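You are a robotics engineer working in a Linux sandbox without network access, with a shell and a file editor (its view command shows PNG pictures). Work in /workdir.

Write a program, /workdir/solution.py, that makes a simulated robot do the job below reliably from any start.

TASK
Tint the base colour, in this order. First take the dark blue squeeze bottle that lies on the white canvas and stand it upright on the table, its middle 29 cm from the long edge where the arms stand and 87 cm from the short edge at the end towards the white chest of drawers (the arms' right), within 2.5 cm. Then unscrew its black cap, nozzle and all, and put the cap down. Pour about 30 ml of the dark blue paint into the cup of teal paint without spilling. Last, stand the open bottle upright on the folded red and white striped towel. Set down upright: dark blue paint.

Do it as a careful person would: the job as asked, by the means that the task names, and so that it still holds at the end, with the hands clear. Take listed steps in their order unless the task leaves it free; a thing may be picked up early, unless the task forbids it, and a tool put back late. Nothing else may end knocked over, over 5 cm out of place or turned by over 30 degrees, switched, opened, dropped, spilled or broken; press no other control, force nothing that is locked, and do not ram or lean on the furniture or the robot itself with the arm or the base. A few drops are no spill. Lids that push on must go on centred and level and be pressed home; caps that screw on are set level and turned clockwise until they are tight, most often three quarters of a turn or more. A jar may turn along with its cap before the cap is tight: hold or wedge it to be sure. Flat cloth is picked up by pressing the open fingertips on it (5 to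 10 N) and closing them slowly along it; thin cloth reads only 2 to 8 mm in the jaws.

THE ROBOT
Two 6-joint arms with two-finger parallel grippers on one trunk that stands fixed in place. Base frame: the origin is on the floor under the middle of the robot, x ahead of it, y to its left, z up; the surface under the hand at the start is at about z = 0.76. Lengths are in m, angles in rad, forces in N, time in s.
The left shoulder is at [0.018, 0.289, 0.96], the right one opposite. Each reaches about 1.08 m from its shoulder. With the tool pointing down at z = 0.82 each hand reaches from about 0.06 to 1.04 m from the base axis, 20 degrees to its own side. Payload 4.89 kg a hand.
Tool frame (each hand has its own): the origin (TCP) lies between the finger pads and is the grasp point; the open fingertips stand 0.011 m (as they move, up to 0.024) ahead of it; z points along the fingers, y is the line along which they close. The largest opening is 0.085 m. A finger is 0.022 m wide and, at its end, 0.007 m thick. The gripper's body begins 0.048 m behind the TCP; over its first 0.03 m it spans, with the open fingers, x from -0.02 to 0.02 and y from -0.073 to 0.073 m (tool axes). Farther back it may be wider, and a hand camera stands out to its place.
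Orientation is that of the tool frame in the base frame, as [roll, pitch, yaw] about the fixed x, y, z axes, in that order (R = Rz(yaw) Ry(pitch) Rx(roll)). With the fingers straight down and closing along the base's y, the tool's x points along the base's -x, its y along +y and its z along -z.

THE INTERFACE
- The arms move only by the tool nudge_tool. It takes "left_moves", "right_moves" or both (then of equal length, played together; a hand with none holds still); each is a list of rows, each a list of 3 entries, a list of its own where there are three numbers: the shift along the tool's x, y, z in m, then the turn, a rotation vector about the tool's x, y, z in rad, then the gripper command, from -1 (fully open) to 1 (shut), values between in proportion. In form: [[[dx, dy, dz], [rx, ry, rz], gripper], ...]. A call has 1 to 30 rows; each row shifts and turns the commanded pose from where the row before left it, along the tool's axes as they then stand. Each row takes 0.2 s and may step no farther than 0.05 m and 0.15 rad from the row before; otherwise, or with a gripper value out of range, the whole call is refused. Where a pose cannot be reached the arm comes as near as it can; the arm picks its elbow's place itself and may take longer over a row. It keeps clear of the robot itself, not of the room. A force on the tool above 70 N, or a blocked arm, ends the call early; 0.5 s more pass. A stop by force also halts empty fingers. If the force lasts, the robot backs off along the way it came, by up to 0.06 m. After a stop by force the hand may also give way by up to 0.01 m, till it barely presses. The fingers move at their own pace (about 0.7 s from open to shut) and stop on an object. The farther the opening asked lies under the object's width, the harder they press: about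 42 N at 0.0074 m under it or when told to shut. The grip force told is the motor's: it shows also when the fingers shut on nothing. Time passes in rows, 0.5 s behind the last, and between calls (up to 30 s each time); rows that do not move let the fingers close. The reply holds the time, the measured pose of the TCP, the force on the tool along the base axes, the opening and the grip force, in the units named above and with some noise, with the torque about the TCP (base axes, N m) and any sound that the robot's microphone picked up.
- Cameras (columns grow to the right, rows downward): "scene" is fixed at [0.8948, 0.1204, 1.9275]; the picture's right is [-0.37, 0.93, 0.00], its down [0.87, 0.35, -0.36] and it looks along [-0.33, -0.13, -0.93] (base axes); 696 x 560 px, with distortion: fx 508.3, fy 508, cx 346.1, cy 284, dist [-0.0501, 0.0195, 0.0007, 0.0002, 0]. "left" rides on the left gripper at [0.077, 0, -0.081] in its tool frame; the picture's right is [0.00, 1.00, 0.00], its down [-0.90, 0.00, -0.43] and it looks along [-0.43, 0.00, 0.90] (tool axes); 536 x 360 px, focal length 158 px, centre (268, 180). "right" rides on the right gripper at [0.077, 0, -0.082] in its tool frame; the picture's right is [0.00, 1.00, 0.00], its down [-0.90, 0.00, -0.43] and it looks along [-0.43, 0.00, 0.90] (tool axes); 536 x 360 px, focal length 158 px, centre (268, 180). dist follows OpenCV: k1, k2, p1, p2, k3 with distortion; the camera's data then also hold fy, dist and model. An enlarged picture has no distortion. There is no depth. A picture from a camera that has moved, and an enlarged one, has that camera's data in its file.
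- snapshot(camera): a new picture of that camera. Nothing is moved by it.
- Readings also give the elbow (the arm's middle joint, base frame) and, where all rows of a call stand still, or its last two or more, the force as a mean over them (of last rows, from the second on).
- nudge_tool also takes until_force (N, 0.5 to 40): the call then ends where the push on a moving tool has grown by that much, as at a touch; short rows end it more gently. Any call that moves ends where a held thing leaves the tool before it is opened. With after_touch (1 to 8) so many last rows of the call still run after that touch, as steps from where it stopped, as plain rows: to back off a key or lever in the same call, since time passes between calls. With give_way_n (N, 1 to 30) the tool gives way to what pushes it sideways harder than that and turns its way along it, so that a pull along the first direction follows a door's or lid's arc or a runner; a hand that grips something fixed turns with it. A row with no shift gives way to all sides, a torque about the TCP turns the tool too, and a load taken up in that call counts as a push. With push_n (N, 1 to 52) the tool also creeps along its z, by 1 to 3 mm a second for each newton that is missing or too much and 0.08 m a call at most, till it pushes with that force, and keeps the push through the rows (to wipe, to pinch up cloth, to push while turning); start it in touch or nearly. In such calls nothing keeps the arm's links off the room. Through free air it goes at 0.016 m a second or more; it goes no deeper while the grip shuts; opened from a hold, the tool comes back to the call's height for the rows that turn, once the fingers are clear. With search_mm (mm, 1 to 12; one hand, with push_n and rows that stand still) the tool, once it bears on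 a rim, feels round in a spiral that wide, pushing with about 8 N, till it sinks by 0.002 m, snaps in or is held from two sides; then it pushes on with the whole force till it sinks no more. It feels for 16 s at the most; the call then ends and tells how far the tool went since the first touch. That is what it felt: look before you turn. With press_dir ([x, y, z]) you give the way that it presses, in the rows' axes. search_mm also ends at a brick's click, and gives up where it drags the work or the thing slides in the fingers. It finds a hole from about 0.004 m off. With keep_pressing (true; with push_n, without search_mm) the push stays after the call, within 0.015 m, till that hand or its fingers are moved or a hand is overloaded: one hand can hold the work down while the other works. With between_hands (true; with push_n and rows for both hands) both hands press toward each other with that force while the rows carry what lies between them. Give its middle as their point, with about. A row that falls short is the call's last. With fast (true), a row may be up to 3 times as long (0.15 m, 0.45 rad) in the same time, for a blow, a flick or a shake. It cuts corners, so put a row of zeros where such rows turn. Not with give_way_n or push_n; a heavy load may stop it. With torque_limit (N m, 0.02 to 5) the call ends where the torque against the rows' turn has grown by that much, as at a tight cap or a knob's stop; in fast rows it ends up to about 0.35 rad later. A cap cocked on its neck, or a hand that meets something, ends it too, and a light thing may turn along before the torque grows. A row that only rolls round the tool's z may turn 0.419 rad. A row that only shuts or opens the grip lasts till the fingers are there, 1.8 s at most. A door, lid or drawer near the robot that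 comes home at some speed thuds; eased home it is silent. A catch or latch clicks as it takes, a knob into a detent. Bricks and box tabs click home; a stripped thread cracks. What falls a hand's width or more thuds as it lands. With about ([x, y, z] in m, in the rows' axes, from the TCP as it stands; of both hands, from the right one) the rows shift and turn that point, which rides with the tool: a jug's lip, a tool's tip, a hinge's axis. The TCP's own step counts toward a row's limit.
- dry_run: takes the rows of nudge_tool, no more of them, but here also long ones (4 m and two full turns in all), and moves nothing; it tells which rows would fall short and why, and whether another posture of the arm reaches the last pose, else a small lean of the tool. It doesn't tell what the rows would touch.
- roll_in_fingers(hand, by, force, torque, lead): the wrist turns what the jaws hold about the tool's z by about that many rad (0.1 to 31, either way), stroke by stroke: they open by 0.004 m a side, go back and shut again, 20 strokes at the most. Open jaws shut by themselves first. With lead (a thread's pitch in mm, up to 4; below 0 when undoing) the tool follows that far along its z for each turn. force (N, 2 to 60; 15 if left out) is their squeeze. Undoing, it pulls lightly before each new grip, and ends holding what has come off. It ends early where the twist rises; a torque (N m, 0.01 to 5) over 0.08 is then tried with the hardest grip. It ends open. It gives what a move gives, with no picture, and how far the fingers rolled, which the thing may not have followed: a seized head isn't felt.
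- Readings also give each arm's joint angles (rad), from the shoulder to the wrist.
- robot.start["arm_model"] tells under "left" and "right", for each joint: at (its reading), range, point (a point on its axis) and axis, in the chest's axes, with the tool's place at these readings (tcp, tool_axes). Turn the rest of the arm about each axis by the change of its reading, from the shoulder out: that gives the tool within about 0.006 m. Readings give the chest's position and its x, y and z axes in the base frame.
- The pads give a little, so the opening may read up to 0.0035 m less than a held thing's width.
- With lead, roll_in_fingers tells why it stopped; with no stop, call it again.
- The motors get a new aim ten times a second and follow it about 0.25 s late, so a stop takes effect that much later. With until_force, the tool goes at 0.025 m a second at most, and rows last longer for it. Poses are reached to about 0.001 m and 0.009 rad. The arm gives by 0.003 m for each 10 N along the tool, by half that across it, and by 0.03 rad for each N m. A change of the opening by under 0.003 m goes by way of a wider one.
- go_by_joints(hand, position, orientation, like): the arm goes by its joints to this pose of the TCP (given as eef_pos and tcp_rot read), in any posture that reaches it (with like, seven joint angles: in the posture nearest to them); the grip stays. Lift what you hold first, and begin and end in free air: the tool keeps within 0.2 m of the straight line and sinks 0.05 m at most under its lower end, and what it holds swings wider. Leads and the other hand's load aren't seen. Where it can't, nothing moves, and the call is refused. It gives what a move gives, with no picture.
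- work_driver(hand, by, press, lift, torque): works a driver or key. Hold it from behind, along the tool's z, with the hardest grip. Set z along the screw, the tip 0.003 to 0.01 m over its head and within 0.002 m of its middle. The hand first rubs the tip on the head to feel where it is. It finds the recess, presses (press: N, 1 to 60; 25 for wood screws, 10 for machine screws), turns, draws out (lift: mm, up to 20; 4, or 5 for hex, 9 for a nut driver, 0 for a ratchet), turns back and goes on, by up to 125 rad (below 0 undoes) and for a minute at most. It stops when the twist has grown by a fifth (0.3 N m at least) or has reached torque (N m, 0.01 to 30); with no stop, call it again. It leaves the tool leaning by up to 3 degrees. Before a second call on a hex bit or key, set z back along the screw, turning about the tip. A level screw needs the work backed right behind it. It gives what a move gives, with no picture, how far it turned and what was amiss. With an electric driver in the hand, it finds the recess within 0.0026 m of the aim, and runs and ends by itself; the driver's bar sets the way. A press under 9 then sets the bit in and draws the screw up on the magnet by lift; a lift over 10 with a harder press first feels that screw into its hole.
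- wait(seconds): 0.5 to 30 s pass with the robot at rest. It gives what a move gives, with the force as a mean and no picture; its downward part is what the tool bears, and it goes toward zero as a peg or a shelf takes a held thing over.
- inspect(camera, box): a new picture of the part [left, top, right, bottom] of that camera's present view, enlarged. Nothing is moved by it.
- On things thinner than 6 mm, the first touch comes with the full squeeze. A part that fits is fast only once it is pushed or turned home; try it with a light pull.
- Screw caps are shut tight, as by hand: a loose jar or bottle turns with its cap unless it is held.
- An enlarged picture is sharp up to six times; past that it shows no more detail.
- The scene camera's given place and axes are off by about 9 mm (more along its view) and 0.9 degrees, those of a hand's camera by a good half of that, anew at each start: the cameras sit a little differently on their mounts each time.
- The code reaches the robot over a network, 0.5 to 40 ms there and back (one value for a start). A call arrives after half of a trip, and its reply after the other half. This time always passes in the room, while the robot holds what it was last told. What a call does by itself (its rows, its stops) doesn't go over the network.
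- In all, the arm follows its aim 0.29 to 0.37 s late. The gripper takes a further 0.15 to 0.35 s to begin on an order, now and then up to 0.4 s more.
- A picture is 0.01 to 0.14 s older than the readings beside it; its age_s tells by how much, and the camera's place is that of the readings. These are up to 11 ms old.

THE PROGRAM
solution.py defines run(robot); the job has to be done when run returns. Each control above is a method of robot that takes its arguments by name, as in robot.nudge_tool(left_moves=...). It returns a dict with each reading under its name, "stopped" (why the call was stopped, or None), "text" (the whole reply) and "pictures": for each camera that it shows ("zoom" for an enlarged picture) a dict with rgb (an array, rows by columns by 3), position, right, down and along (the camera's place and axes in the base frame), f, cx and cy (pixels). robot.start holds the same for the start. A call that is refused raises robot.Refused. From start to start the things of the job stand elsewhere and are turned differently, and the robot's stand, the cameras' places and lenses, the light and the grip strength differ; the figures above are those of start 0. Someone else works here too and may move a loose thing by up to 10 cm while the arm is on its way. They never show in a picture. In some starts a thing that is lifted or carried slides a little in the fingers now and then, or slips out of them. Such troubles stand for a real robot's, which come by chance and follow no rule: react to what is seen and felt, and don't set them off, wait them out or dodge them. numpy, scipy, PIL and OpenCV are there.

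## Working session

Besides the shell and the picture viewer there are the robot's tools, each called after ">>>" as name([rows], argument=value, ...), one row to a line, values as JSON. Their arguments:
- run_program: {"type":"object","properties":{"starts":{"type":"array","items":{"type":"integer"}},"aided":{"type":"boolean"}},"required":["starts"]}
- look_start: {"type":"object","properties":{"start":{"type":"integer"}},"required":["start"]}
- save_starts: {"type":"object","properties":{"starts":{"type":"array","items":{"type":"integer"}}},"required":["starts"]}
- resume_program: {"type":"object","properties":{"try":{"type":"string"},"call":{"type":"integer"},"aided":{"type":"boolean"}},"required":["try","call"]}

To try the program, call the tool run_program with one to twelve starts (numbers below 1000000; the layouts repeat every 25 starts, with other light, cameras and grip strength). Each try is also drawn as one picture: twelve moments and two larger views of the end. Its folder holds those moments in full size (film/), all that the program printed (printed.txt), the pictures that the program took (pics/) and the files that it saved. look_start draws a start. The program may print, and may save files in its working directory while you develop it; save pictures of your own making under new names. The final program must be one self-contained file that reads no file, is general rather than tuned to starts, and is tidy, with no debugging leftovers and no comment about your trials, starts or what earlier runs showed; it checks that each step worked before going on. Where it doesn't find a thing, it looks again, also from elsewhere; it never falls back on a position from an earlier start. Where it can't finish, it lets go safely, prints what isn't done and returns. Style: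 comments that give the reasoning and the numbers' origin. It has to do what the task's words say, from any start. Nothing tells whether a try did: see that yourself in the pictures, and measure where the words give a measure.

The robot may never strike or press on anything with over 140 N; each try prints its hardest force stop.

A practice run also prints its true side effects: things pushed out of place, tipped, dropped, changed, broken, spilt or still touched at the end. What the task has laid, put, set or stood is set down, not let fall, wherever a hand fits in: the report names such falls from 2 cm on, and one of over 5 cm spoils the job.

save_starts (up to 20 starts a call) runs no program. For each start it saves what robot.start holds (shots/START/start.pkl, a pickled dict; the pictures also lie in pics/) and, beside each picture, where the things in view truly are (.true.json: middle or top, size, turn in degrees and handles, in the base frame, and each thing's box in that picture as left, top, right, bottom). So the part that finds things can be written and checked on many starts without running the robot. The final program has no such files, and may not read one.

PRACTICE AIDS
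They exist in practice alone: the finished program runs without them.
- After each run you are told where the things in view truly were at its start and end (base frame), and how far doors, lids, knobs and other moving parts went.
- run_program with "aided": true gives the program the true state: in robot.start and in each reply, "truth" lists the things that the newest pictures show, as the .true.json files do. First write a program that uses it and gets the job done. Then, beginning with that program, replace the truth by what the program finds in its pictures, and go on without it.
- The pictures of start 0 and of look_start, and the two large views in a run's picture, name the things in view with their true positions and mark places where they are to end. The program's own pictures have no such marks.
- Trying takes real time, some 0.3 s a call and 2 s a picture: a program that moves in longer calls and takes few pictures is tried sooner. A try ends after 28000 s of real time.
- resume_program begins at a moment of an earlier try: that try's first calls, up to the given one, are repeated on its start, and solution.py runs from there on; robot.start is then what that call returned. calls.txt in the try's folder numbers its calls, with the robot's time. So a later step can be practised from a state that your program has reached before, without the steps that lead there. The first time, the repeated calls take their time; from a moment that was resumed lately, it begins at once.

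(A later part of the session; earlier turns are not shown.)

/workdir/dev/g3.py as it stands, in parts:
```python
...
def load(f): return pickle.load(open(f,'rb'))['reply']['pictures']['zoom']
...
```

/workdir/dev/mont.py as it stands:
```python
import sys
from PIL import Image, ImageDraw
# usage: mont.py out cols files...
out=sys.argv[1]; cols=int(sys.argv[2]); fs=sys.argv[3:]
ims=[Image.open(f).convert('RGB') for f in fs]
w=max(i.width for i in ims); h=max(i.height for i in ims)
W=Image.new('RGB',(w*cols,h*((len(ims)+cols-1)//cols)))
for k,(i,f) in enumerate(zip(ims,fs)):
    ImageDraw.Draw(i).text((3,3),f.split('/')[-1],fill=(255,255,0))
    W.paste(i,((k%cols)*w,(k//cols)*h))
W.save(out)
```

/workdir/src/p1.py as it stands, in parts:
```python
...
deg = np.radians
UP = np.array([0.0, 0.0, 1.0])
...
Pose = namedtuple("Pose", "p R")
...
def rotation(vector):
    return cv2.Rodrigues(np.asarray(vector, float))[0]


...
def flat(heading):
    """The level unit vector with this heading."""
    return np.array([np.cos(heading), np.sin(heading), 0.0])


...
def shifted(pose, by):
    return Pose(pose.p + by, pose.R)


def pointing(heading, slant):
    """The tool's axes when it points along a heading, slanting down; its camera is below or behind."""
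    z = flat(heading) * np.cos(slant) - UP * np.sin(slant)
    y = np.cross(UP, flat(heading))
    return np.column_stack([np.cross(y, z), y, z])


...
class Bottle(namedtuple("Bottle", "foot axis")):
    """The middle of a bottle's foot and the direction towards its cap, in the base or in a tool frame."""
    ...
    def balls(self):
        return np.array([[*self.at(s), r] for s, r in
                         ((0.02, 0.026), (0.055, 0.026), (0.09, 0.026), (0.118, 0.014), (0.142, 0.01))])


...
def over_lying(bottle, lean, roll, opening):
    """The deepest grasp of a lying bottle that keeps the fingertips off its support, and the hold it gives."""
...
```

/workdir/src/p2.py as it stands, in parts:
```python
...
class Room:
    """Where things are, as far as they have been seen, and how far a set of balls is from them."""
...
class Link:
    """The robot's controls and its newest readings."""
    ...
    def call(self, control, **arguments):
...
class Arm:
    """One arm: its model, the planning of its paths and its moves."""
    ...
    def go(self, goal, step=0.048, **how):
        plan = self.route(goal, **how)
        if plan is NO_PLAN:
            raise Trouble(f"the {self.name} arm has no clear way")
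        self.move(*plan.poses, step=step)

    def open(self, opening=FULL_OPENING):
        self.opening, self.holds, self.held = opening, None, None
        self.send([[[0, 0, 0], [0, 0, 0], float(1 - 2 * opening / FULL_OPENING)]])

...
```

```bash
cd /workdir && cat src/p2.py
```

```text
# ======================================================================================== the arms

Plan = namedtuple("Plan", "margin poses q")     # the least clearance on the way, the way, the last joints
NO_PLAN = Plan(-1.0, [], None)
ROOMY, TIGHT = 0.025, 0.006                     # a clearance that ends the search, and the least allowed


def best_of(options):
    """The first of (margin, ...) options that is roomy, else the roomiest one, if that will do."""
    best = None
    for option in options:
        if option[0] >= ROOMY:
            return option
        if option[0] >= TIGHT and (best is None or option[0] > best[0] + 0.002):
            best = option
    return best


def ball_gap(a, b):
    return float((np.linalg.norm(a[:, None, :3] - b[None, :, :3], axis=2) - a[:, None, 3] - b[None, :, 3]).min())


class Room:
    """Where things are, as far as they have been seen, and how far a set of balls is from them."""

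    def __init__(self):
        self.long_edge = self.short_edge = self.canvas_edge = None      # an x, a y and an x
        self.mark = self.cup = self.towel = self.cap = self.bottle = None

    def boxes(self, skip):
        """(low corner, high corner, allowance): the allowance is for level tops, whose height is well known."""
        boxes = [((-0.1, -0.56, 0), (0.17, 0.56, 0.81), 0.0),           # the robot's beam
                 ((-0.05, -0.05, 0), (0.05, 0.05, 2), 0.0),             # and its mast
                 ((self.long_edge or 0.2, -2, 0), (2, 2, TABLE_Z), 0.015)]
        if self.short_edge is not None:
            # The chest of drawers is beyond the short edge; tall supplies stand in the far corner.
            boxes.append(((-2, -2, 0), (2, self.short_edge - 0.10, 1.2), 0.0))
            boxes.append(((self.long_edge + 0.5, -2, 0), (2, self.short_edge + 0.3, 1.07), 0.0))
        if self.canvas_edge is not None:
            top = TABLE_Z + CANVAS_HEIGHT + (0 if "row" in skip else 2 * RADIUS)
            boxes.append(((self.canvas_edge, -2, 0), (2, 2, top), 0.015 if "row" in skip else 0.005))
        posts = {"cup": (self.cup, CUP_RADIUS, CUP_HEIGHT), "cap": (self.cap, 0.015, 0.045),
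                 "towel": (self.towel, 0.6 * TOWEL_SIDE, TOWEL_HEIGHT)}
        for name, (place, r, height) in posts.items():
            if place is not None and name not in skip:
                boxes.append(((place[0] - r, place[1] - r, 0), (place[0] + r, place[1] + r, TABLE_Z + height),
                              0.015 if name == "towel" else 0.0))
        return [np.array(column, float) for column in zip(*boxes)]

    def clearance(self, balls, skip=()):
        low, high, allowance = self.boxes(skip)
        centres = balls[:, None, :3]
        outside = np.maximum(np.maximum(low - centres, centres - high), 0)
        gap = (np.linalg.norm(outside, axis=2) - balls[:, None, 3] + allowance).min()
        if self.bottle is not None and "bottle" not in skip:
            gap = min(gap, ball_gap(balls, self.bottle.balls()))
        return float(gap)


class Link:
    """The robot's controls and its newest readings."""

    def __init__(self, robot):
        self.robot, self.readings = robot, robot.start

    def call(self, control, **arguments):
        try:
            reply = getattr(self.robot, control)(**arguments)
        except self.robot.Refused as refusal:
            self.readings = self.robot.wait(seconds=0.5)      # a call that was broken off may have moved an arm
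            raise Trouble(f"{control} was refused ({refusal})") from None
        if "t" in reply:
            self.readings = reply
        return reply


class Arm:
    """One arm: its model, the planning of its paths and its moves."""

    JOINTS = [0, 1, 3, 4, 5, 6]         # of the seven readings; the third belongs to no joint
    CAMERA = np.array([0.077, 0.0, -0.081])
    CAMERA_TILT = np.arcsin(0.43)
    # Balls round the hand (x, y, z, radius in the tool frame): wrist, body, palm, camera, a box, knuckles.
    HAND = np.array([(0, 0, -0.2, 0.043), (0, 0, -0.16, 0.043), (0, 0, -0.122, 0.043), (0, 0, -0.078, 0.03),
                     (0.083, 0, -0.1, 0.021), (-0.042, 0, -0.103, 0.027),
                     (0, 0.058, -0.078, 0.022), (0, -0.058, -0.078, 0.022)])

    def __init__(self, link, room, name):
        self.link, self.room, self.name = link, room, name
        self.other = None
        self.opening = FULL_OPENING     # as ordered
        self.holds = None               # the width of what it holds
        self.held = None                # the bottle in the tool frame, if that is what it holds
        self.mount = np.zeros(6)        # the camera's error: a shift and a turn in its own axes
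        start = link.readings
        model, chest = start["arm_model"][name], np.array(start["chest axes"]).T
        self.q0, self.limits = np.array(model["at"])[self.JOINTS], np.array(model["range"])[self.JOINTS]
        self.points = np.array(model["point"])[self.JOINTS] @ chest.T + start["chest position"]
        self.axes = np.array([unit(chest @ a) for a in np.array(model["axis"])[self.JOINTS]])
        self.tool = Pose(chest @ model["tcp"] + start["chest position"],
                         Rotation.from_matrix(chest @ np.array(model["tool_axes"]).T).as_matrix())
        self.base = self.points[0]

    # ---- readings

    def read(self, what):
        return self.link.readings[f"{self.name}_{what}"]

    @property
    def pose(self):
        return Pose(np.array(self.read("eef_pos")), Rotation.from_euler("xyz", self.read("tcp_rot")).as_matrix())

    @property
    def q(self):
        return np.array(self.read("joint angles"))[self.JOINTS]

    @property
    def gap(self):
        return self.read("finger_gap")

    def load(self):
        """The weight on the tool, as the mean of a second (to about 0.15 N)."""
        self.link.call("wait", seconds=1.0)
        return -self.read("mean force")[2]

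    # ---- model

    def chain(self, q):
        """The tool's pose, and a point and the direction of each joint's axis."""
        R, t, points, axes = np.eye(3), np.zeros(3), [], []
        for point, axis, angle in zip(self.points, self.axes, q - self.q0):
            point, axis = R @ point + t, R @ axis
            points.append(point)
            axes.append(axis)
            turn = rotation(axis * angle)
            R, t = turn @ R, turn @ (t - point) + point
        return Pose(R @ self.tool.p + t, R @ self.tool.R), np.array(points), np.array(axes)

    def solve(self, pose, q):
        """The joints for a pose that is near the one of q (damped Newton steps), or None."""
        for _ in range(12):
            now, points, axes = self.chain(q)
            error = np.r_[pose.p - now.p, 0.3 * cv2.Rodrigues(pose.R @ now.R.T)[0].ravel()]
            if np.linalg.norm(error) < 5e-4:
                return q
            J = np.vstack([np.cross(axes, now.p - points).T, 0.3 * axes.T])
            step = J.T @ np.linalg.solve(J @ J.T + 1e-5 * np.eye(6), error)
            q = q + step * min(1.0, 0.4 / np.abs(step).max())
        return None

    def balls(self, q, opening):
        """Balls round the upper arm, round the rest of the arm with the hand, and round the fingers."""
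        pose, (_, shoulder, elbow, wrist1, wrist2, wrist3), _ = self.chain(q)

        def row(a, b, count, radius):
            return np.column_stack([np.linspace(a, b, count), np.full(count, radius)])

        def placed(balls):
            return np.column_stack([balls[:, :3] @ pose.R.T + pose.p, balls[:, 3]])

        fingers = np.array([(0, side * (opening / 2 + y), fingertip(opening) + z, r) for side in (-1, 1)
                            for y, z, r in ((0.005, -0.011, 0.012), (0.007, -0.03, 0.013), (0.022, -0.054, 0.019))])
        return (row(shoulder, elbow + wrist2 - wrist1, 7, 0.065),
                np.vstack([row(elbow, wrist1, 8, 0.052), row(wrist1, wrist2, 4, 0.052),
                           row(wrist2, wrist3, 3, 0.052), placed(self.HAND)]),
                placed(fingers))

    def body(self, q=None):
        return np.vstack(self.balls(self.q if q is None else q, self.gap))

    def between(self, a, b):
        """The pose at a share of the way from a to b. The turn is split into a heading and a tilt from
        straight down, so that an upright bottle stays upright, and the heading goes round on the side away
        from the last joint's stop, which lies opposite the arm's direction."""
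        def numbers(pose):
            x, y, z, w = Rotation.from_matrix(pose.R @ STRAIGHT_DOWN.T).as_quat()
            outward = heading_of(pose.p - self.base)
            heading = outward + wrap(2 * np.arctan2(z, w) - outward)
            return np.r_[pose.p, heading, turn_of(rotation(-heading * UP) @ pose.R @ STRAIGHT_DOWN.T)]

        first, change = numbers(a), numbers(b) - numbers(a)
        if np.linalg.norm(turn_of(a.R.T @ b.R)) < 0.2:
            change[3] = wrap(change[3])

        def at(share):
            n = first + share * change
            return Pose(n[:3], rotation(n[3] * UP) @ rotation(n[4:]) @ STRAIGHT_DOWN)

        return at, np.linalg.norm(change[:3]), np.linalg.norm(change[3:])

    # ---- planning

    def trace(self, poses, after=None, skip=(), held=None, other=None):
        """Follows straight legs through the poses in the model, from here or from the end of a plan.
        skip names what is meant to be near: things of the room, "fingers" or the "other" arm."""
        pose, q = (self.pose, self.q) if after is None else (after.poses[-1], after.q)
        margin = 1.0 if after is None else after.margin
        held = held or self.held
        opening = 0.058 if held else max(self.opening, self.holds or 0)
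        other = self.other.body() if other is None else other
        for target in poses:
            at, length, angle = self.between(pose, target)
            count = int(np.ceil(max(length / 0.035, angle / 0.2, 1)))
            for k in range(1, count + 1):
                pose = at(k / count)
                q = self.solve(pose, q)
                if q is None:
                    return NO_PLAN
                upper, lower, fingers = self.balls(q, opening)
                moving = lower if "fingers" in skip else np.vstack([lower, fingers])
                if held and "fingers" not in skip:
                    moving = np.vstack([moving, held.in_base(pose).balls()])
                # Joint stops, a stretched elbow and a straight wrist count as 1 cm for each 0.05 rad left.
                joints = min((q - self.limits[:, 0]).min(), (self.limits[:, 1] - q).min(),
                             q[2] - 0.15, np.sin(q[4]) - 0.3)
                margin = min(margin, 0.2 * joints, self.room.clearance(moving[2:], skip),
                             ball_gap(lower[12:], upper),
                             1.0 if "other" in skip else ball_gap(np.vstack([upper, moving]), other) - 0.02)
                if margin < TIGHT:
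                    return NO_PLAN
        return Plan(margin, ([] if after is None else after.poses) + list(poses), q)

    def route(self, goal, after=None, **how):
        """The lowest way to a pose that is clear: straight, or up, across and down."""
        here = self.pose if after is None else after.poses[-1]
        limit = 1.0 if after is None else after.margin
        start = Plan(1.0, [here], self.q if after is None else after.q)

        def ways():
            yield self.trace([goal], start, **how)
            top = max(here.p[2], goal.p[2])
            for z in (top + 0.03, top + 0.08, top + 0.15, top + 0.24):
                yield self.trace([Pose(at_height(here.p, z), here.R), Pose(at_height(goal.p, z), goal.R), goal],
                                 start, **how)

        if np.linalg.norm(goal.p - 0.242 * goal.R[:, 2] - self.base) > 0.93:    # the wrist's own reach
            return NO_PLAN
        way = best_of(ways())
        if way is None:
            return NO_PLAN
        return Plan(min(limit, way.margin), ([] if after is None else after.poses) + way.poses[1:], way.q)

    def viewing(self, eye, target, heading=None):
        """The tool pose that puts the camera at eye, looking at target."""
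        sight = unit(target - eye)
        heading = heading_of(sight) if heading is None else heading
        R = pointing(heading, np.arctan2(-sight[2], sight @ flat(heading)) + self.CAMERA_TILT)
        return Pose(eye - R @ self.CAMERA, R)

    # ---- moves

    def send(self, rows, **options):
        reply = self.link.call("nudge_tool", **{f"{self.name}_moves": rows}, **options)
        if self.holds and self.gap < 0.6 * self.holds:
            self.holds = self.held = None
            raise Lost(f"the {self.name} hand has lost its hold")
        return reply["stopped"]

    def move(self, *poses, step=0.048, turn=0.14, ease=True, **options):
        """Straight legs through the poses, at most step and turn a row. Returns whether a touch ended it."""
        command = float(1 - 2 * self.opening / FULL_OPENING)
        pose, calls = self.pose, [[]]
        for target in poses:
            at, length, angle = self.between(pose, target)
            rows = max(length / step, angle / turn) * (np.pi / 2 if ease else 1)
            parts = int(rows // 30) + 1
            count = int(rows / parts) + 1
            shares = np.arange(1, count + 1) / count
            if ease:                                    # a cosine profile starts and stops without a jolt
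                shares = (1 - np.cos(np.pi * shares)) / 2
            for part in range(parts):
                if len(calls[-1]) + count > 30:
                    calls.append([])
                for share in shares:
                    new = at((part + share) / parts)
                    calls[-1].append([(pose.R.T @ (new.p - pose.p)).tolist(),
                                      turn_of(pose.R.T @ new.R).tolist(), command])
                    pose = new
        for rows in calls:
            stopped = self.send(rows, **options)
            if stopped and "until_force" in options:
                return True
            if stopped:
                raise Trouble(f"the {self.name} arm was stopped ({stopped})")
        if np.linalg.norm(self.pose.p - pose.p) > 0.015:
            raise Trouble(f"the {self.name} arm fell short of its aim")
        return False

    def settle(self, pose):
        """Long moves end up to 2 mm off; a short one takes that out."""
        if np.linalg.norm(self.pose.p - pose.p) > 0.0007:
            self.move(pose)

    def go(self, goal, step=0.048, **how):
        plan = self.route(goal, **how)
        if plan is NO_PLAN:
            raise Trouble(f"the {self.name} arm has no clear way")
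        self.move(*plan.poses, step=step)

    def open(self, opening=FULL_OPENING):
        self.opening, self.holds, self.held = opening, None, None
        self.send([[[0, 0, 0], [0, 0, 0], float(1 - 2 * opening / FULL_OPENING)]])

    def shut(self, width):
        """Shuts the fingers and tells whether they hold something of this width (the pads give 3.5 mm)."""
        self.opening = 0.0
        self.send([[[0, 0, 0], [0, 0, 0], 1.0]])
        if -0.004 < self.gap - width < 0.003 and self.read("grasp_force") > 5:
            self.holds = width
        return self.holds is not None
```

```bash
cd /workdir && cat dev/base.py && cat dev/g5.py && ls runs
```

```text
import numpy as np, cv2, pickle, time
from scipy.spatial.transform import Rotation as Rot
from scipy.optimize import least_squares
np.set_printoptions(precision=4, suppress=True, linewidth=160)
def unit(v):
    v=np.asarray(v,float); return v/np.linalg.norm(v)
def rotv(v): return Rot.from_rotvec(v).as_matrix()
def logr(R): return Rot.from_matrix(R).as_rotvec()
UP=np.array([0,0,1.])
def tool(heading,slant):
    h=np.array([np.cos(heading),np.sin(heading),0]); z=h*np.cos(slant)-UP*np.sin(slant)
    y=np.cross(UP,h); return np.column_stack([np.cross(y,z),y,z])
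class Kin:
    def __init__(s,start,hand):
        m=start['arm_model'][hand]; k=[0,1,3,4,5,6]
        A=np.array(start['chest axes']).T; c=np.array(start['chest position'])
        s.q0=np.array(m['at'])[k]; s.rng=np.array(m['range'])[k]
        s.pt=np.array(m['point'])[k]@A.T+c; s.ax=np.array(m['axis'])[k]@A.T; s.ax/=np.linalg.norm(s.ax,axis=1)[:,None]
        s.tcp=A@np.array(m['tcp'])+c; s.R=Rot.from_matrix(A@np.array(m['tool_axes']).T).as_matrix()
    def fk(s,q):
        R=np.eye(3); t=np.zeros(3); P=[];X=[]
        for i in range(6):
            p=R@s.pt[i]+t; a=R@s.ax[i]; P.append(p); X.append(a)
            r=cv2.Rodrigues(a*(q[i]-s.q0[i]))[0]; R=r@R; t=r@(t-p)+p
        return R@s.tcp+t,R@s.R,np.array(P),np.array(X)
    def ik(s,p,R,q):
        q=np.array(q,float)
        for _ in range(40):
            p1,R1,P,X=s.fk(q); e=np.r_[p-p1,0.3*cv2.Rodrigues(R@R1.T)[0].ravel()]
            if np.linalg.norm(e)<2e-4: return q
            J=np.vstack([np.cross(X,p1-P).T,0.3*X.T])
            d=J.T@np.linalg.solve(J@J.T+1e-5*np.eye(6),e); d*=min(1,0.4/np.abs(d).max())
            q=np.clip(q+d,s.rng[:,0],s.rng[:,1])
        return None
class Bot:
    def __init__(s,robot):
        s.r=robot; s.last=robot.start; s.n=0
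        s.grip={h:1-2*min(0.085,robot.start[h+'_finger_gap'])/0.085 for h in('left','right')}
        for h in s.grip:
            if robot.start[h+'_grasp_force']>3: s.grip[h]=1.
    def pose(s,h): return np.array(s.last[h+'_eef_pos']),Rot.from_euler('xyz',s.last[h+'_tcp_rot']).as_matrix()
    def q(s,h): return np.array(s.last[h+'_joint angles'])[[0,1,3,4,5,6]]
    def call(s,name,**k):
        r=getattr(s.r,name)(**k)
        if 'left_eef_pos' in r: s.last=r
        if r.get('stopped'): print('STOP',name,r['stopped'])
        return r
    def path(s,h,poses,step=0.04,turn=0.12,**k):
        p,R=s.pose(h); rows=[]
        for p1,R1 in poses:
            w=logr(R.T@R1); n=max(1,int(np.ceil(max(np.linalg.norm(p1-p)/step,np.linalg.norm(w)/turn))))
            d=(p1-p)/n
            for i in range(n):
                rows.append([(R.T@d).tolist(),(w/n).tolist(),float(s.grip[h])]); R=R@rotv(w/n)
            p=np.array(p1,float)
        for i in range(0,len(rows),30):
            r=s.call('nudge_tool',**{h+'_moves':rows[i:i+30]},**k)
            if r['stopped']: break
        return r
    def go(s,h,p,R=None,**k):
        return s.path(h,[(np.array(p,float),s.pose(h)[1] if R is None else R)],**k)
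    def jaw(s,h,w):
        s.grip[h]=float(np.clip(1-2*w/0.085,-1,1))
        return s.call('nudge_tool',**{h+'_moves':[[[0,0,0],[0,0,0],s.grip[h]]]})
    def keep(s,name,r):
        pickle.dump({'reply':r,'last':{k:v for k,v in s.last.items() if k!='pictures'}},open(name+'.pkl','wb'))
def thing(r,name):
    for t in r['truth']:
        if t['name']==name: return t
def brief(b,h,tag=''):
    r=b.last; print(tag,'t',r['t'],'pos',r[h+'_eef_pos'],'F',r[h+'_force'],r.get(h+'_mean force'),'T',r[h+'_ft_torque'],'gap',r[h+'_finger_gap'],'g',r[h+'_grasp_force'],'q',r[h+'_joint angles'])
def show(r,names=('dark blue paint bottle','green paint bottle','dark blue paint bottle cap','paint cup')):
    for t in r.get('truth',[]):
        if t['name'] in names: print('   ',t)
def fine(b,h,p,R,**k):
    b.go(h,p,R,**k)
    p1,R1=b.pose(h); print('   miss',(p1-p)*1000,logr(R1@R.T))
    if np.linalg.norm(p1-p)>0.0007:
        b.go(h,p,R); p1,R1=b.pose(h); print('   miss2',(p1-p)*1000,logr(R1@R.T))
def lying(axis,side,lean):
    # tool for a lying bottle: camera on the foot side, leaning towards the foot by lean, rolled about the axis by side
    hd=np.arctan2(axis[1],axis[0])
    return rotv(np.array(axis)*side)@tool(hd,np.pi/2+lean)
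import sys
def tolog():
    sys.stdout=open('log.txt','w',buffering=1)
def show(r,names=('dark blue paint bottle','dark blue paint bottle cap')):
    for t in r.get('truth',[]):
        if t['name'] in names: print('   ',t['name'][-6:],{k:v for k,v in t.items() if k not in('name','size')})
CAM=np.array([0.077,0,-0.081])
def aim(eye,target,hd=None):
    # tool pose that puts the camera at eye looking at target, camera below the tool
    d=unit(np.array(target)-eye); hd=np.arctan2(d[1],d[0]) if hd is None else hd
    R=tool(hd,np.arcsin(-d[2])+np.radians(25.5)); return np.array(eye)-R@CAM,R
def resume(robot):
    if 'left_eef_pos' not in robot.start or 'arm_model' not in robot.start:
        r=robot.wait(seconds=0.5); robot.start.update(r)
    return Bot(robot)
def pourpose(lip,hd,tilt,g=0.049):
    # tool pose with the bottle's lower lip at lip
    h=np.array([np.cos(hd),np.sin(hd),0]); ax=UP*np.cos(tilt)+h*np.sin(tilt); out=h*np.cos(tilt)-UP*np.sin(tilt)
    R=tool(hd,np.radians(30)+tilt); G=np.array(lip)-0.009*out-(0.122-g)*ax
    return G-0.007*R[:,2],R
def liph(tilt,back=0.06,margin=0.012):
    a=np.linspace(0,-0.122,62); r=np.interp(-a,[0,0.010,0.024,0.122],[0.010,0.010,0.022,0.022])-0.009
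    x=a*np.sin(tilt)+r*np.cos(tilt); z=a*np.cos(tilt)-r*np.sin(tilt)
    return margin-z[x>-back].min()
exec(open('dev/g3.py').read().split("if __name__")[0])
import glob,sys
c=np.array([0.5451,-0.3371,0.8706]); r0=0.0387; z0=0.8471
def edges(pic):
    far=np.arctan2(*(c[:2]-pic['position'][:2])[::-1]); a=far+np.linspace(-1.15,1.15,93)
    dz=np.arange(-0.004,0.012,0.0001); red=gaussian_filter(pic['rgb'][...,0].astype(float),0.6)
    P=np.array([samp(red,proj(pic,ring([c[0],c[1],z0+d],r0+0.14*d,a))) for d in dz])
    out=[]
    for col in P.T:
        hi=np.median(col[-30:]); lo=np.median(col[:20]); th=(hi+lo)/2
        k=np.where(col<th)[0]
        if hi<60 or not len(k) or k[-1]>=len(dz)-1: out.append(np.nan); continue
        j=k[-1]; out.append(dz[j]+0.0001*(th-col[j])/(col[j+1]-col[j]))
    return np.array(out)*1000
run='runs/011_start0'
E=[edges(load(f)) for f in [f'{run}/p0.pkl']+sorted(glob.glob(f'{run}/p[1-9]*_*.pkl'))]
for e in E: print(np.round([np.nanmedian((e-E[0])[i:i+12]) for i in range(0,93,12)],2))
ims=[cv2.resize(load(f'{run}/{n}.pkl')['rgb'][::-1,::-1][120:230,100:250],None,fx=4,fy=4,interpolation=cv2.INTER_CUBIC) for n in('p0','p80_0','p80_5','p80_7')]
cv2.imwrite('dev/v.png',np.vstack([np.hstack(ims[:2]),np.hstack(ims[2:])])[...,::-1])
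002_start1
004_start0
005_start0
006_start0
007_start0
008_start0
009_start0
010_start0
011_start0
```

View /workdir/start0/pics/000_scene.png

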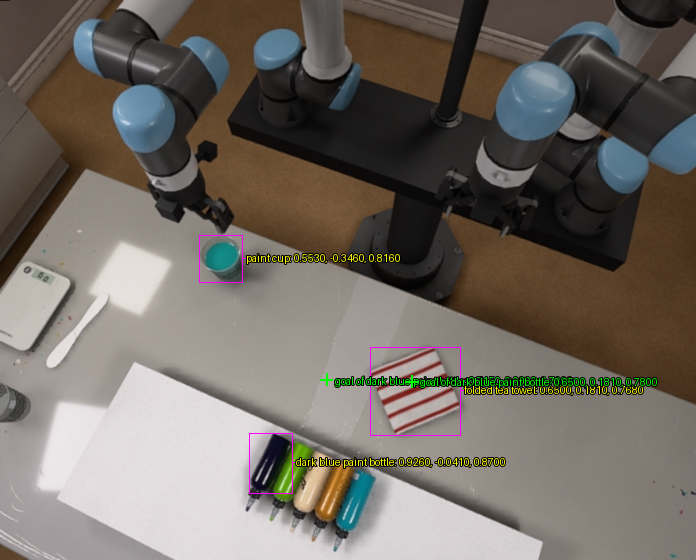

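```bash
cd /workdir && python3 dev/mont.py dev/v.png 3 shots/{0,1,2,3,4,5}/pics/*right.png shots/{0,1,2}/pics/*left.png; cat dev/g3.py; cat dev/e3.py dev/e4.py dev/e5.py dev/e2.py; python3 - <<'E'
import pickle
s=pickle.load(open('shots/1/start.pkl','rb'))
print(s.keys()); print({k:(v if k!='rgb' else v.shape) for k,v in s['pictures']['right'].items()})
print(s['arm_model']['right'])
E
cat shots/1/pics/000_scene.true.json | head -c 5000
```

```text
exec(open('dev/base.py').read())
from scipy.ndimage import map_coordinates, gaussian_filter
def proj(p,X):
    d=np.asarray(X)-p['position']; z=d@p['along']; return np.stack([p['cx']+p['f']*(d@p['right'])/z,p['cy']+p['f']*(d@p['down'])/z],-1)
def load(f): return pickle.load(open(f,'rb'))['reply']['pictures']['zoom']
def ring(c,r,a): return np.stack([c[0]+r*np.cos(a),c[1]+r*np.sin(a),c[2]+0*a],-1)
def samp(im,uv): return map_coordinates(im,[uv[...,1],uv[...,0]],order=1,mode='nearest')
def level(pic,c,r0,z0):
    far=np.arctan2(*(c[:2]-pic['position'][:2])[::-1]); a=far+np.linspace(-1.0,1.0,61)
    dz=np.arange(-0.004,0.024,0.0001); red=gaussian_filter(pic['rgb'][...,0].astype(float),0.7)
    P=np.array([samp(red,proj(pic,ring([c[0],c[1],z0+d],r0+0.14*d,a))) for d in dz])
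    prof=np.median(P,axis=1); g=np.gradient(prof); k=np.argmax(g*(prof<0.85*np.max(prof)))
    lo=prof[max(0,k-25):k-10].mean(); hi=prof[k+10:k+25].mean(); j=k-10+np.argmax(prof[k-10:]>(lo+hi)/2)
    return dz[j]-0.0001*(prof[j]-(lo+hi)/2)/(prof[j]-prof[j-1])
if __name__=='__main__':
    pic=load('runs/009_start0/b65.pkl'); im=pic['rgb'].astype(float)
    # outer rim of the cup, picked by hand in the enlarged view: left, right, far, near
    pts=np.array([[98,460],[728,460],[413,307],[413,621]],float); uv=np.c_[399-(pts[:,0]-1)/3,269-(pts[:,1]-1)/3]
    a=np.linspace(0,2*np.pi,2000)
    def ext(c,r): q=proj(pic,ring(c,r,a)); return np.array([q[:,0].max(),q[:,0].min(),q[:,1].max(),q[:,1].min()])
    obs=np.array([uv[0,0],uv[1,0],uv[2,1],uv[3,1]])
    s=least_squares(lambda x:ext(x,0.045)-obs,[0.553,-0.346,0.872]); print('rim',s.x,s.fun); c=s.x
    obs2=np.array([399-152/3,399-674/3,269-449/3,269-741/3])
    s=least_squares(lambda x:ext([c[0],c[1],x[0]],x[1])-obs2,[0.845,0.039]); print('level',s.x,c[2]-s.x[0],s.fun); z0,r0=s.x
    base=level(pic,c,r0,z0); W=dict(zip(range(45,100,5),[1.62,1.66,1.65,1.67,1.71,1.6,1.44,1.43,1.07,.81,.61]))
    for t in range(55,100,5):
        o=[]
        for k in 'ab':
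            d=level(load(f'runs/009_start0/{k}{t}.pkl'),c,r0,z0)-base; o+=[d*1000,1e6*d*np.pi*(r0+0.07*d)**2]
        print(t,np.round(o,2),'g',round((1.662-W[t])/9.81*1000,1))
def run(robot):
    tolog(); b=Bot(robot); D=np.radians
    b.go('right',[0.6,-0.15,1.12],tool(0,D(90)))
    p,R=aim(np.array([0.6,0.17,1.2]),[0.6,-0.15,1.2]); b.go('left',p,R); brief(b,'left')
    for w in (0.085,0.044,0.024):
        b.jaw('right',w)
        if w==0.085: b.keep('side',b.call('inspect',camera='left',box=[168,90,368,230]))
    b.go('right',[0.6,-0.15,1.12],tool(D(-90),D(90)))
    for w in (0.024,0.044,0.085):
        b.jaw('right',w); b.keep('front%d'%(w*1000),b.call('inspect',camera='left',box=[193,120,343,220]))
    b.go('right',[0.6,-0.15,1.12],tool(D(90),D(90)))
    b.keep('back',b.call('inspect',camera='left',box=[168,90,368,230]))
    b.keep('all',b.call('snapshot',camera='left'))
def run(robot):
    tolog(); b=Bot(robot) if 'left_eef_pos' in robot.start else None
    if b is None:
        r=robot.wait(seconds=0.5); robot.start.update(r); b=Bot(robot)
    D=np.radians; h='right'
    R4=tool(D(100),D(30)); G=np.array([0.715,0.001,0.76+0.049]); p4=G-0.007*R4[:,2]
    fine(b,h,p4,R4); b.jaw(h,0); brief(b,h,'hold')
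    L='left'; RL=tool(D(-80),D(90)); b.grip[L]=1-2*0.036/0.085
    b.go(L,[0.715,0.02,0.97],RL)
    fine(b,L,[0.715,0.001,0.945],RL); b.call('snapshot',camera='left')
    b.go(L,[0.715,0.001,0.897],RL,step=0.005,until_force=5); brief(b,L,'on cap'); show(b.call('snapshot',camera='left'))
    b.jaw(L,0); brief(b,L,'shut'); brief(b,h)
    for i in range(8):
        r=b.call('nudge_tool',left_moves=[[[0,0,0],[0,0,-0.05],1.0]]*4); brief(b,L,'turn'); brief(b,h); show(b.call('snapshot',camera='left') if i in(0,3,7) else {})
    r=b.call('roll_in_fingers',hand='left',by=-8,force=30,lead=-3); print(r['text']); show(b.call('snapshot',camera='left'))
def run(robot):
    tolog(); b=resume(robot); D=np.radians; h='right'; L='left'
    p,R=b.pose(L); b.go(L,p+[0,0,0.04],step=0.005); brief(b,L,'capup'); show(b.call('snapshot',camera='left'))
    b.call('inspect',camera='left',box=[218,130,318,230])
    b.go(L,[0.52,0.08,0.94],tool(D(0),D(90)),turn=0.14)
    b.go(L,[0.52,0.08,0.80]); b.go(L,[0.52,0.08,0.775],step=0.002,until_force=2.5); brief(b,L,'capdown')
    b.jaw(L,0.05); b.go(L,[0.52,0.08,0.9],step=0.02); show(b.call('snapshot',camera='left'))
    C=np.array([0.553,-0.346,0.872])
    p,R=aim(np.array([0.44,-0.16,0.93]),C-[0,0,0.02]); b.go(L,[0.45,0.0,1.0]); b.go(L,p,R); brief(b,L,'watch')
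    b.keep('w0',b.call('inspect',camera='left',box=[208,120,328,220]))
    p,R=b.pose(h); b.go(h,p+[0,0,0.14],step=0.01)
    hd=D(100); hv=np.array([np.cos(hd),np.sin(hd),0])
    p,R=pourpose(C-0.01*hv+[0,0,0.14],hd,0); b.go(h,p,R,step=0.02)
    p,R=pourpose(C-0.01*hv+[0,0,0.09],hd,D(30)); b.go(h,p,R,step=0.01,turn=0.05)
    b.call('wait',seconds=10); brief(b,h,'30')
    b.keep('w30',b.call('inspect',camera='left',box=[188,90,348,220]))
def run(robot):
    b=Bot(robot); h='right'; D=np.radians
    t=thing(robot.start,'dark blue paint bottle'); c=np.array(t['centre']); a=np.array([np.cos(D(-1.5)),np.sin(D(-1.5)),0])
    R=lying(a,D(30),0); print(R)
    g=c-0.012*a; p=g-0.015*R[:,2]
    b.grip[h]=1-2*0.051/0.085
    fine(b,h,p-0.06*R[:,2]-[0.02,0,0],R); brief(b,h,'pre')
    fine(b,h,p-0.02*R[:,2],R); brief(b,h,'pre')
    b.call('snapshot',camera='right')
    b.go(h,p,R,step=0.005,until_force=5); brief(b,h,'in')
    b.call('inspect',camera='right',box=[168,140,368,274])
    b.jaw(h,0); brief(b,h,'shut'); show(b.call('snapshot',camera='right'))
    b.go(h,p+[-0.005,-0.01,0.03],R,step=0.01); b.call('wait',seconds=3); brief(b,h,'up'); show(b.call('snapshot',camera='right'))
    a2=np.array([np.cos(D(60)),np.sin(D(60)),0]); R2=lying(a2,0,0); g2=np.array([0.64,-0.05,0.782])
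    b.go(h,g2+[0,0,0.14],R2,step=0.03)
    b.go(h,g2+[0,0,0.025],R2,step=0.03); brief(b,h,'above')
    r=b.go(h,g2+[0,0,0.008],R2,step=0.002,until_force=3); print(r['text']); show(b.call('snapshot',camera='right'))
    b.jaw(h,0.052); brief(b,h,'open'); show(b.call('snapshot',camera='right'))
    R3=lying(a2,0,D(35)); p3=g2-0.007*R3[:,2]
    fine(b,h,p3,R3); brief(b,h,'regrasp'); show(b.call('snapshot',camera='right'))
    b.jaw(h,0); brief(b,h,'shut'); show(b.call('snapshot',camera='right'))
    b.go(h,p3+[0,0,0.08],R3,step=0.02)
    R4=tool(D(100),D(35)); G=np.array([0.715,0,0.76+0.049]); p4=G-0.007*R4[:,2]
    b.path(h,[(p3+[0,0,0.1],tool(D(80),D(80))),(p4+[0,0,0.05],R4)],step=0.02); brief(b,h,'upright'); show(b.call('snapshot',camera='right'))
    b.go(h,p4+[0,0,0.012],R4)
    r=b.go(h,p4-[0,0,0.008],R4,step=0.002,until_force=3); brief(b,h,'down'); show(b.call('snapshot',camera='right'))
    b.jaw(h,0.065); brief(b,h,'open'); show(b.call('snapshot',camera='right'))
    b.go('left',[0.715,0.10,0.97],tool(D(-90),D(70)))
    show(b.call('snapshot',camera='left'))
    show(b.call('inspect',camera='left',box=[188,120,348,240]))
dict_keys(['stopped', 'text', 't', 'left_eef_pos', 'left_tcp_rot', 'left_force', 'left_ft_torque', 'left_finger_gap', 'left_grasp_force', 'left_joint angles', 'left_elbow', 'right_eef_pos', 'right_tcp_rot', 'right_force', 'right_ft_torque', 'right_finger_gap', 'right_grasp_force', 'right_joint angles', 'right_elbow', 'chest position', 'chest axes', 'pictures', 'arm_model'])
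{'position': array([ 0.4335, -0.2319,  1.2719]), 'right': array([2.0e-04, 1.0e+00, 1.2e-03]), 'down': array([ 9.026e-01, -7.000e-04,  4.304e-01]), 'along': array([ 0.4304,  0.0011, -0.9026]), 'f': 158.0, 'cx': 268.0, 'cy': 180.0, 'age_s': 0.041, 'rgb': (360, 536, 3)}
{'at': [0.11798, -0.04555, 0.0, 1.48964, 1.44409, 1.5708, 0.11816], 'range': [[-2.96706, 2.96706], [-1.65806, 1.95477], [0.0, 0.0], [0.03491, 2.86234], [-1.15192, 4.76475], [-2.96706, 2.96706], [-3.05433, 3.05433]], 'point': [[0.06, -0.42, 0.0], [0.0438, -0.283, 0.0], [0.0438, -0.283, 0.0], [0.0399, -0.4153, 0.4246], [0.4261, -0.3696, 0.4741], [0.4111, -0.2434, 0.4741], [0.5104, -0.2317, 0.3741]], 'axis': [[0.0, 0.0, 1.0], [-0.1177, 0.993, 0.0], [0.0, 0.0, 0.0], [-0.1177, 0.993, 0.0], [0.1177, -0.993, 0.0], [-0.993, -0.1177, 0.0001], [-0.0001, 0.0, -1.0]], 'slides': [False, False, False, False, False, False, False], 'tcp': [0.5104, -0.2317, 0.2321], 'tool_axes': [[-1.0, 0.0001, 0.0001], [0.0001, 1.0, 0.0], [-0.0001, 0.0, -1.0]]}
{"time_s": 0.0, "things": [{"name": "dark blue paint bottle", "centre": [0.876, -0.041, 0.87], "size": [0.044, 0.043, 0.122], "yaw": -92.0, "tilt": 90, "foot_top_z": [0.848, 0.892], "box": [393, 407, 442, 466]}, {"name": "table middle", "top": [0.705, 0.05, 0.76], "size": [0.84, 0.14], "yaw": -90.0}, {"name": "paint cup", "centre": [0.52, -0.274, 0.816], "size": [0.09, 0.09, 0.112], "yaw": 4.0, "tilt": 0, "foot_top_z": [0.76, 0.872], "box": [190, 333, 240, 382]}, {"name": "folded tea towel", "centre": [0.502, 0.26, 0.768], "size": [0.158, 0.164, 0.017], "yaw": -84.0, "tilt": 0, "foot_top_z": [0.759, 0.777], "box": [372, 170, 469, 262]}, {"name": "teal paint bottle", "centre": [0.874, 0.142, 0.87], "size": [0.044, 0.043, 0.122], "yaw": -91.0, "tilt": 90, "foot_top_z": [0.848, 0.892],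 "box": [468, 349, 517, 407]}, {"name": "gold paint bottle", "centre": [0.873, 0.097, 0.87], "size": [0.044, 0.043, 0.122], "yaw": -91.0, "tilt": 90, "foot_top_z": [0.848, 0.892], "box": [450, 363, 499, 421]}]}
```

View /workdir/dev/v.png

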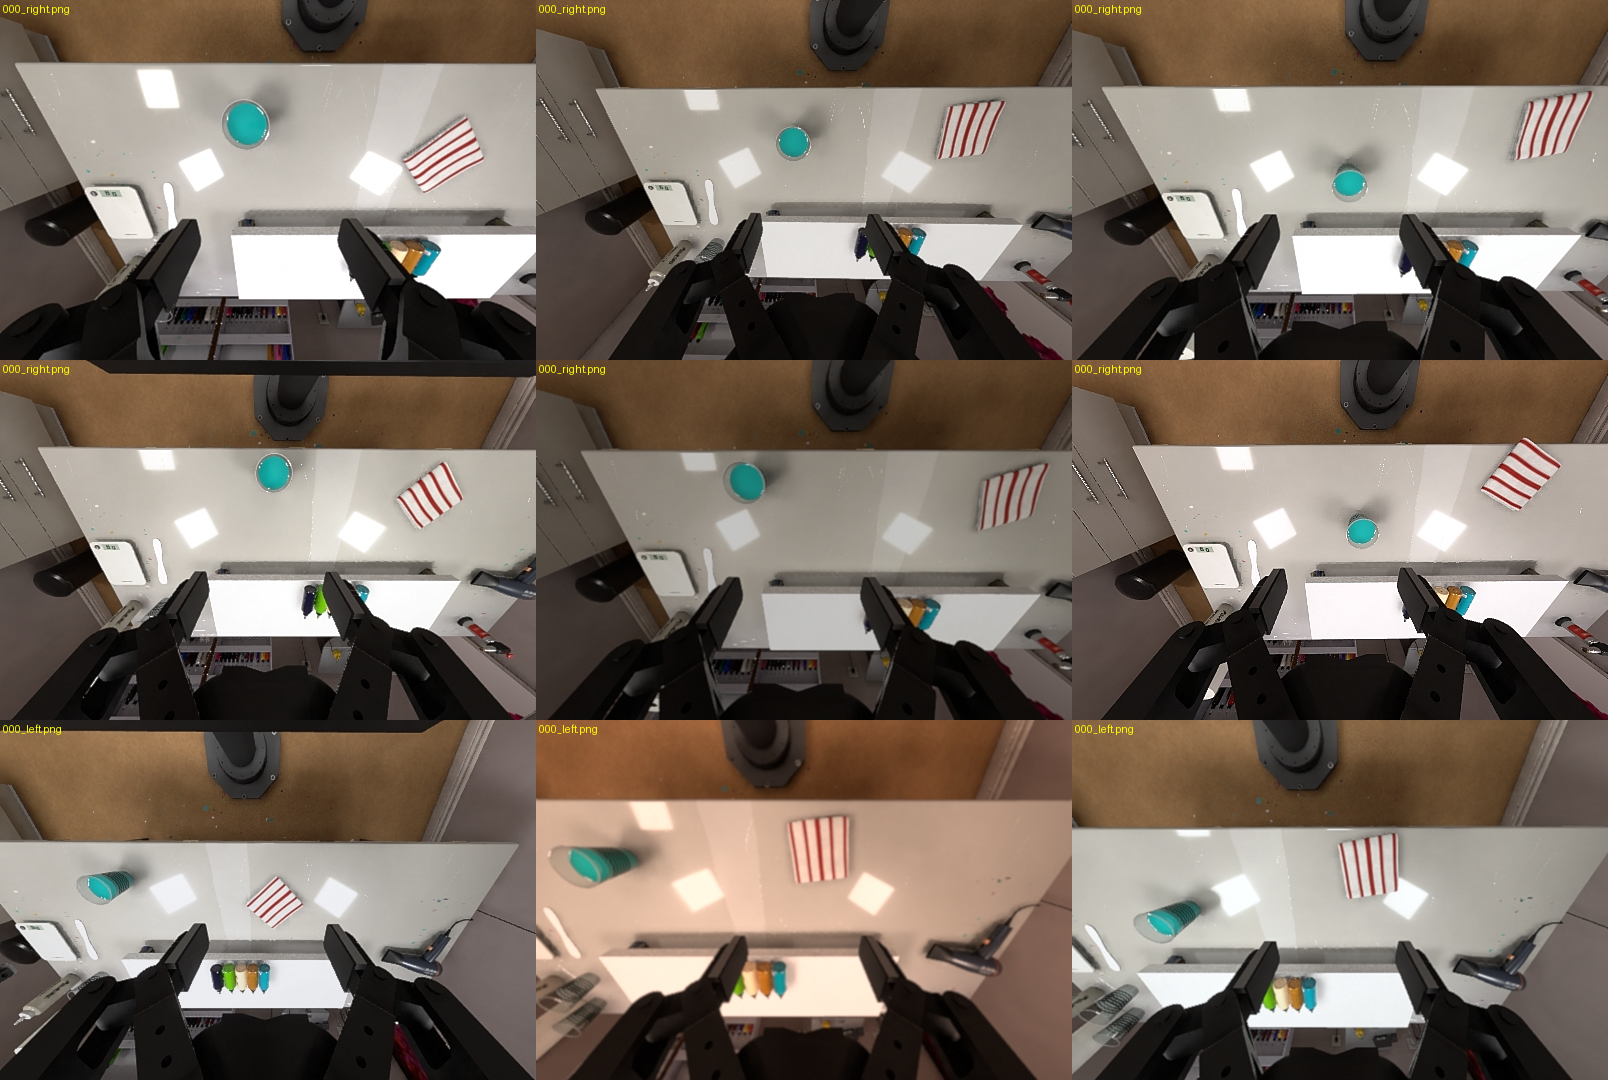

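```bash
cd /workdir && python3 - <<'E'
import pickle
for i in range(40):
    s=pickle.load(open(f'shots/{i}/start.pkl','rb'))
    p=s['pictures']
    print(i,[ (c,p[c]['f'],p[c]['cx'],p[c]['cy'],p[c]['rgb'].shape[:2],'dist' in p[c]) for c in ('left','right','scene')], s['left_eef_pos'], s['right_eef_pos']) if i%3==0 else None
E
cat runs/011_start0/calls.txt | tail -5; ls runs/011_start0
```

```text
0 [('left', 158.0, 268.0, 180.0, (360, 536), False), ('right', 158.0, 268.0, 180.0, (360, 536), False), ('scene', 508.3, 346.1, 284.0, (560, 696), True)] [0.4488, 0.1537, 1.2109] [0.5868, -0.3035, 1.1221]
3 [('left', 158.0, 268.0, 180.0, (360, 536), False), ('right', 158.0, 268.0, 180.0, (360, 536), False), ('scene', 500.6, 346.1, 284.0, (560, 696), True)] [0.5831, 0.3698, 1.1639] [0.4529, -0.1413, 1.2128]
6 [('left', 158.0, 268.0, 180.0, (360, 536), False), ('right', 158.0, 268.0, 180.0, (360, 536), False), ('scene', 490.0, 346.1, 284.0, (560, 696), True)] [0.4673, 0.0791, 1.1403] [0.541, -0.363, 1.1214]
9 [('left', 158.0, 268.0, 180.0, (360, 536), False), ('right', 158.0, 268.0, 180.0, (360, 536), False), ('scene', 484.7, 346.1, 284.0, (560, 696), True)] [0.5103, 0.2321, 1.2006] [0.5682, -0.3069, 1.1225]
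12 [('left', 158.0, 268.0, 180.0, (360, 536), False), ('right', 158.0, 268.0, 180.0, (360, 536), False), ('scene', 526.7, 346.1, 284.0, (560, 696), True)] [0.6465, 0.2594, 1.104] [0.5782, -0.2596, 1.1606]
15 [('left', 158.0, 268.0, 180.0, (360, 536), False), ('right', 158.0, 268.0, 180.0, (360, 536), False), ('scene', 711.2, 346.1, 284.0, (560, 696), True)] [0.5563, 0.2811, 1.1074] [0.5512, -0.2827, 1.1925]
18 [('left', 158.0, 268.0, 180.0, (360, 536), False), ('right', 158.0, 268.0, 180.0, (360, 536), False), ('scene', 505.5, 346.1, 284.0, (560, 696), True)] [0.627, 0.2347, 1.1247] [0.5728, -0.2201, 1.1331]
21 [('left', 158.0, 268.0, 180.0, (360, 536), False), ('right', 158.0, 268.0, 180.0, (360, 536), False), ('scene', 470.2, 346.1, 284.0, (560, 696), True)] [0.4566, 0.1283, 1.1788] [0.5387, -0.2566, 1.1795]
24 [('left', 158.0, 268.0, 180.0, (360, 536), False), ('right', 158.0, 268.0, 180.0, (360, 536), False), ('scene', 462.5, 346.1, 284.0, (560, 696), True)] [0.5221, 0.204, 1.1543] [0.5623, -0.3033, 1.177]
27 [('left', 158.0, 268.0, 180.0, (360, 536), False), ('right', 158.0, 268.0, 180.0, (360, 536), False), ('scene', 463.1, 346.1, 284.0, (560, 696), True)] [0.6069, 0.3103, 1.1066] [0.5598, -0.2107, 1.113]
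30 [('left', 158.0, 268.0, 180.0, (360, 536), False), ('right', 158.0, 268.0, 180.0, (360, 536), False), ('scene', 493.3, 346.1, 284.0, (560, 696), True)] [0.5511, 0.2264, 1.1479] [0.5335, -0.1712, 1.1128]
33 [('left', 158.0, 268.0, 180.0, (360, 536), False), ('right', 158.0, 268.0, 180.0, (360, 536), False), ('scene', 495.7, 346.1, 284.0, (560, 696), True)] [0.5293, 0.185, 1.1529] [0.56, -0.2396, 1.134]
36 [('left', 158.0, 268.0, 180.0, (360, 536), False), ('right', 158.0, 268.0, 180.0, (360, 536), False), ('scene', 491.3, 346.1, 284.0, (560, 696), True)] [0.455, 0.1327, 1.1931] [0.5902, -0.3219, 1.1379]
39 [('left', 158.0, 268.0, 180.0, (360, 536), False), ('right', 158.0, 268.0, 180.0, (360, 536), False), ('scene', 501.7, 346.1, 284.0, (560, 696), True)] [0.611, 0.3225, 1.1185] [0.6105, -0.2569, 1.1197]
102 314.7 s wait
103 316.2 s wait
104 317.7 s wait
105 319.2 s wait
106 319.2 s inspect
calls.txt
film
film.png
log.txt
p0.pkl
p80_0.pkl
p80_1.pkl
p80_2.pkl
p80_3.pkl
p80_4.pkl
p80_5.pkl
p80_6.pkl
p80_7.pkl
pics
printed.txt
solution.py
```

```bash
cd /workdir && cat > src/p3.py <<'E'


# ======================================================================================== pictures

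class View:
    """A picture without distortion, and the camera that took it."""

    def __init__(self, picture, mount=np.zeros(6)):
        given = np.column_stack([picture[name] for name in ("right", "down", "along")])
        self.rgb = np.asarray(picture["rgb"], np.float32)
        self.eye, self.axes = picture["position"] + given @ mount[:3], given @ rotation(mount[3:])
        self.f, self.centre = picture["f"], np.array([picture["cx"], picture["cy"]]) - 0.5
        self.size = np.array(self.rgb.shape[1::-1])

    def project(self, points):
        local = (points - self.eye) @ self.axes
        return self.centre + self.f * local[..., :2] / np.maximum(local[..., 2:], 1e-3)
E
cat > dev/tap.py <<'E'


# ---- dev taps
import sys, pickle, time
np.set_printoptions(precision=4, suppress=True, linewidth=170)
def tolog(): sys.stdout = open('log.txt', 'w', buffering=1)
def thing(truth, name):
    for t in truth or []:
        if t['name'] == name: return t
def true_bottle(truth):
    t = thing(truth, 'dark blue paint bottle')
    if t is None: return None
    if t['tilt'] < 45: a = UP
    else: a = flat(deg(t['yaw'] + 90))
    return Bottle(np.array(t['centre']) - 0.061 * a, a)
E
cat > dev/c1.py <<'E'
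def run(robot):
    tolog(); link=Link(robot); room=Room(); L,R=Arm(link,room,'left'),Arm(link,room,'right'); L.other,R.other=R,L
    out={'start':robot.start}
    def shot(tag,arm,box=(0,0,536,360)):
        r=link.call('inspect',camera=arm.name,box=[int(v) for v in box])
        out[tag]={'pic':r['pictures']['zoom'],'truth':r.get('truth'),'read':{k:v for k,v in link.readings.items() if k!='pictures'}}
        return out[tag]
    def zoom(tag,arm,pts):
        P=arm.pose; p0=robot.start['pictures'][arm.name]
        c,s=np.cos(arm.CAMERA_TILT),np.sin(arm.CAMERA_TILT)
        v=View(dict(p0,position=P.p+P.R@arm.CAMERA,right=P.R@[0,1,0],down=P.R@[-c,0,-s],along=P.R@[-s,0,c]))
        uv=v.project(pts); lo,hi=uv.min(0)-14,uv.max(0)+14; half=np.maximum((hi-lo)/2,[45,30]); k=max(half/[268,180]); half=min(k,1)*np.array([268,180])
        mid=np.clip((lo+hi)/2,half,[536,360]-half); return shot(tag,arm,np.r_[mid-half,mid+half].round())
    def at(arm,eye,slant,hd=0):
        Rm=pointing(deg(hd),deg(slant)); t0=time.time(); arm.go(Pose(np.array(eye)-Rm@arm.CAMERA,Rm)); print(arm.name,eye,slant,link.readings['t'],round(time.time()-t0,2))
    try:
        for arm,s in((L,1),(R,-1)):
            at(arm,(0.47,0.28*s,1.18),115); shot(arm.name+'_fing',arm,(178,170,358,291)); shot(arm.name+'_A',arm)
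            at(arm,(0.60,0.28*s,1.2),97); shot(arm.name+'_B',arm)
        at(R,(0.52,-0.68,1.2),100); shot('short',R)
        at(R,(0.72,-0.10,1.12),75); v=shot('row',R)
        b=true_bottle(v['truth']); print(b); zoom('rowzoom',R,b.balls()[:,:3])
        pose,held=over_lying(b,0,deg(30),0.051); print(pose,held)
        R.open(0.051); R.go(shifted(pose,-0.05*pose.R[:,2])); zoom('pre',R,np.array([b.at(-0.02),b.at(0.15),b.at(0)+[0,0.04,0],b.at(0)-[0,0.04,0]])); shot('prefull',R)
    except Trouble as e: print('TROUBLE',e)
    r=link.call('inspect',camera='scene',box=[0,0,696,560]); out['scene']={'pic':r['pictures']['zoom'],'truth':r.get('truth'),'read':{k:v for k,v in link.readings.items() if k!='pictures'}}
    pickle.dump(out,open('data.pkl','wb'))
E
cat src/p1.py src/p2.py src/p3.py dev/tap.py dev/c1.py > solution.py
```

```text
(no output)
```

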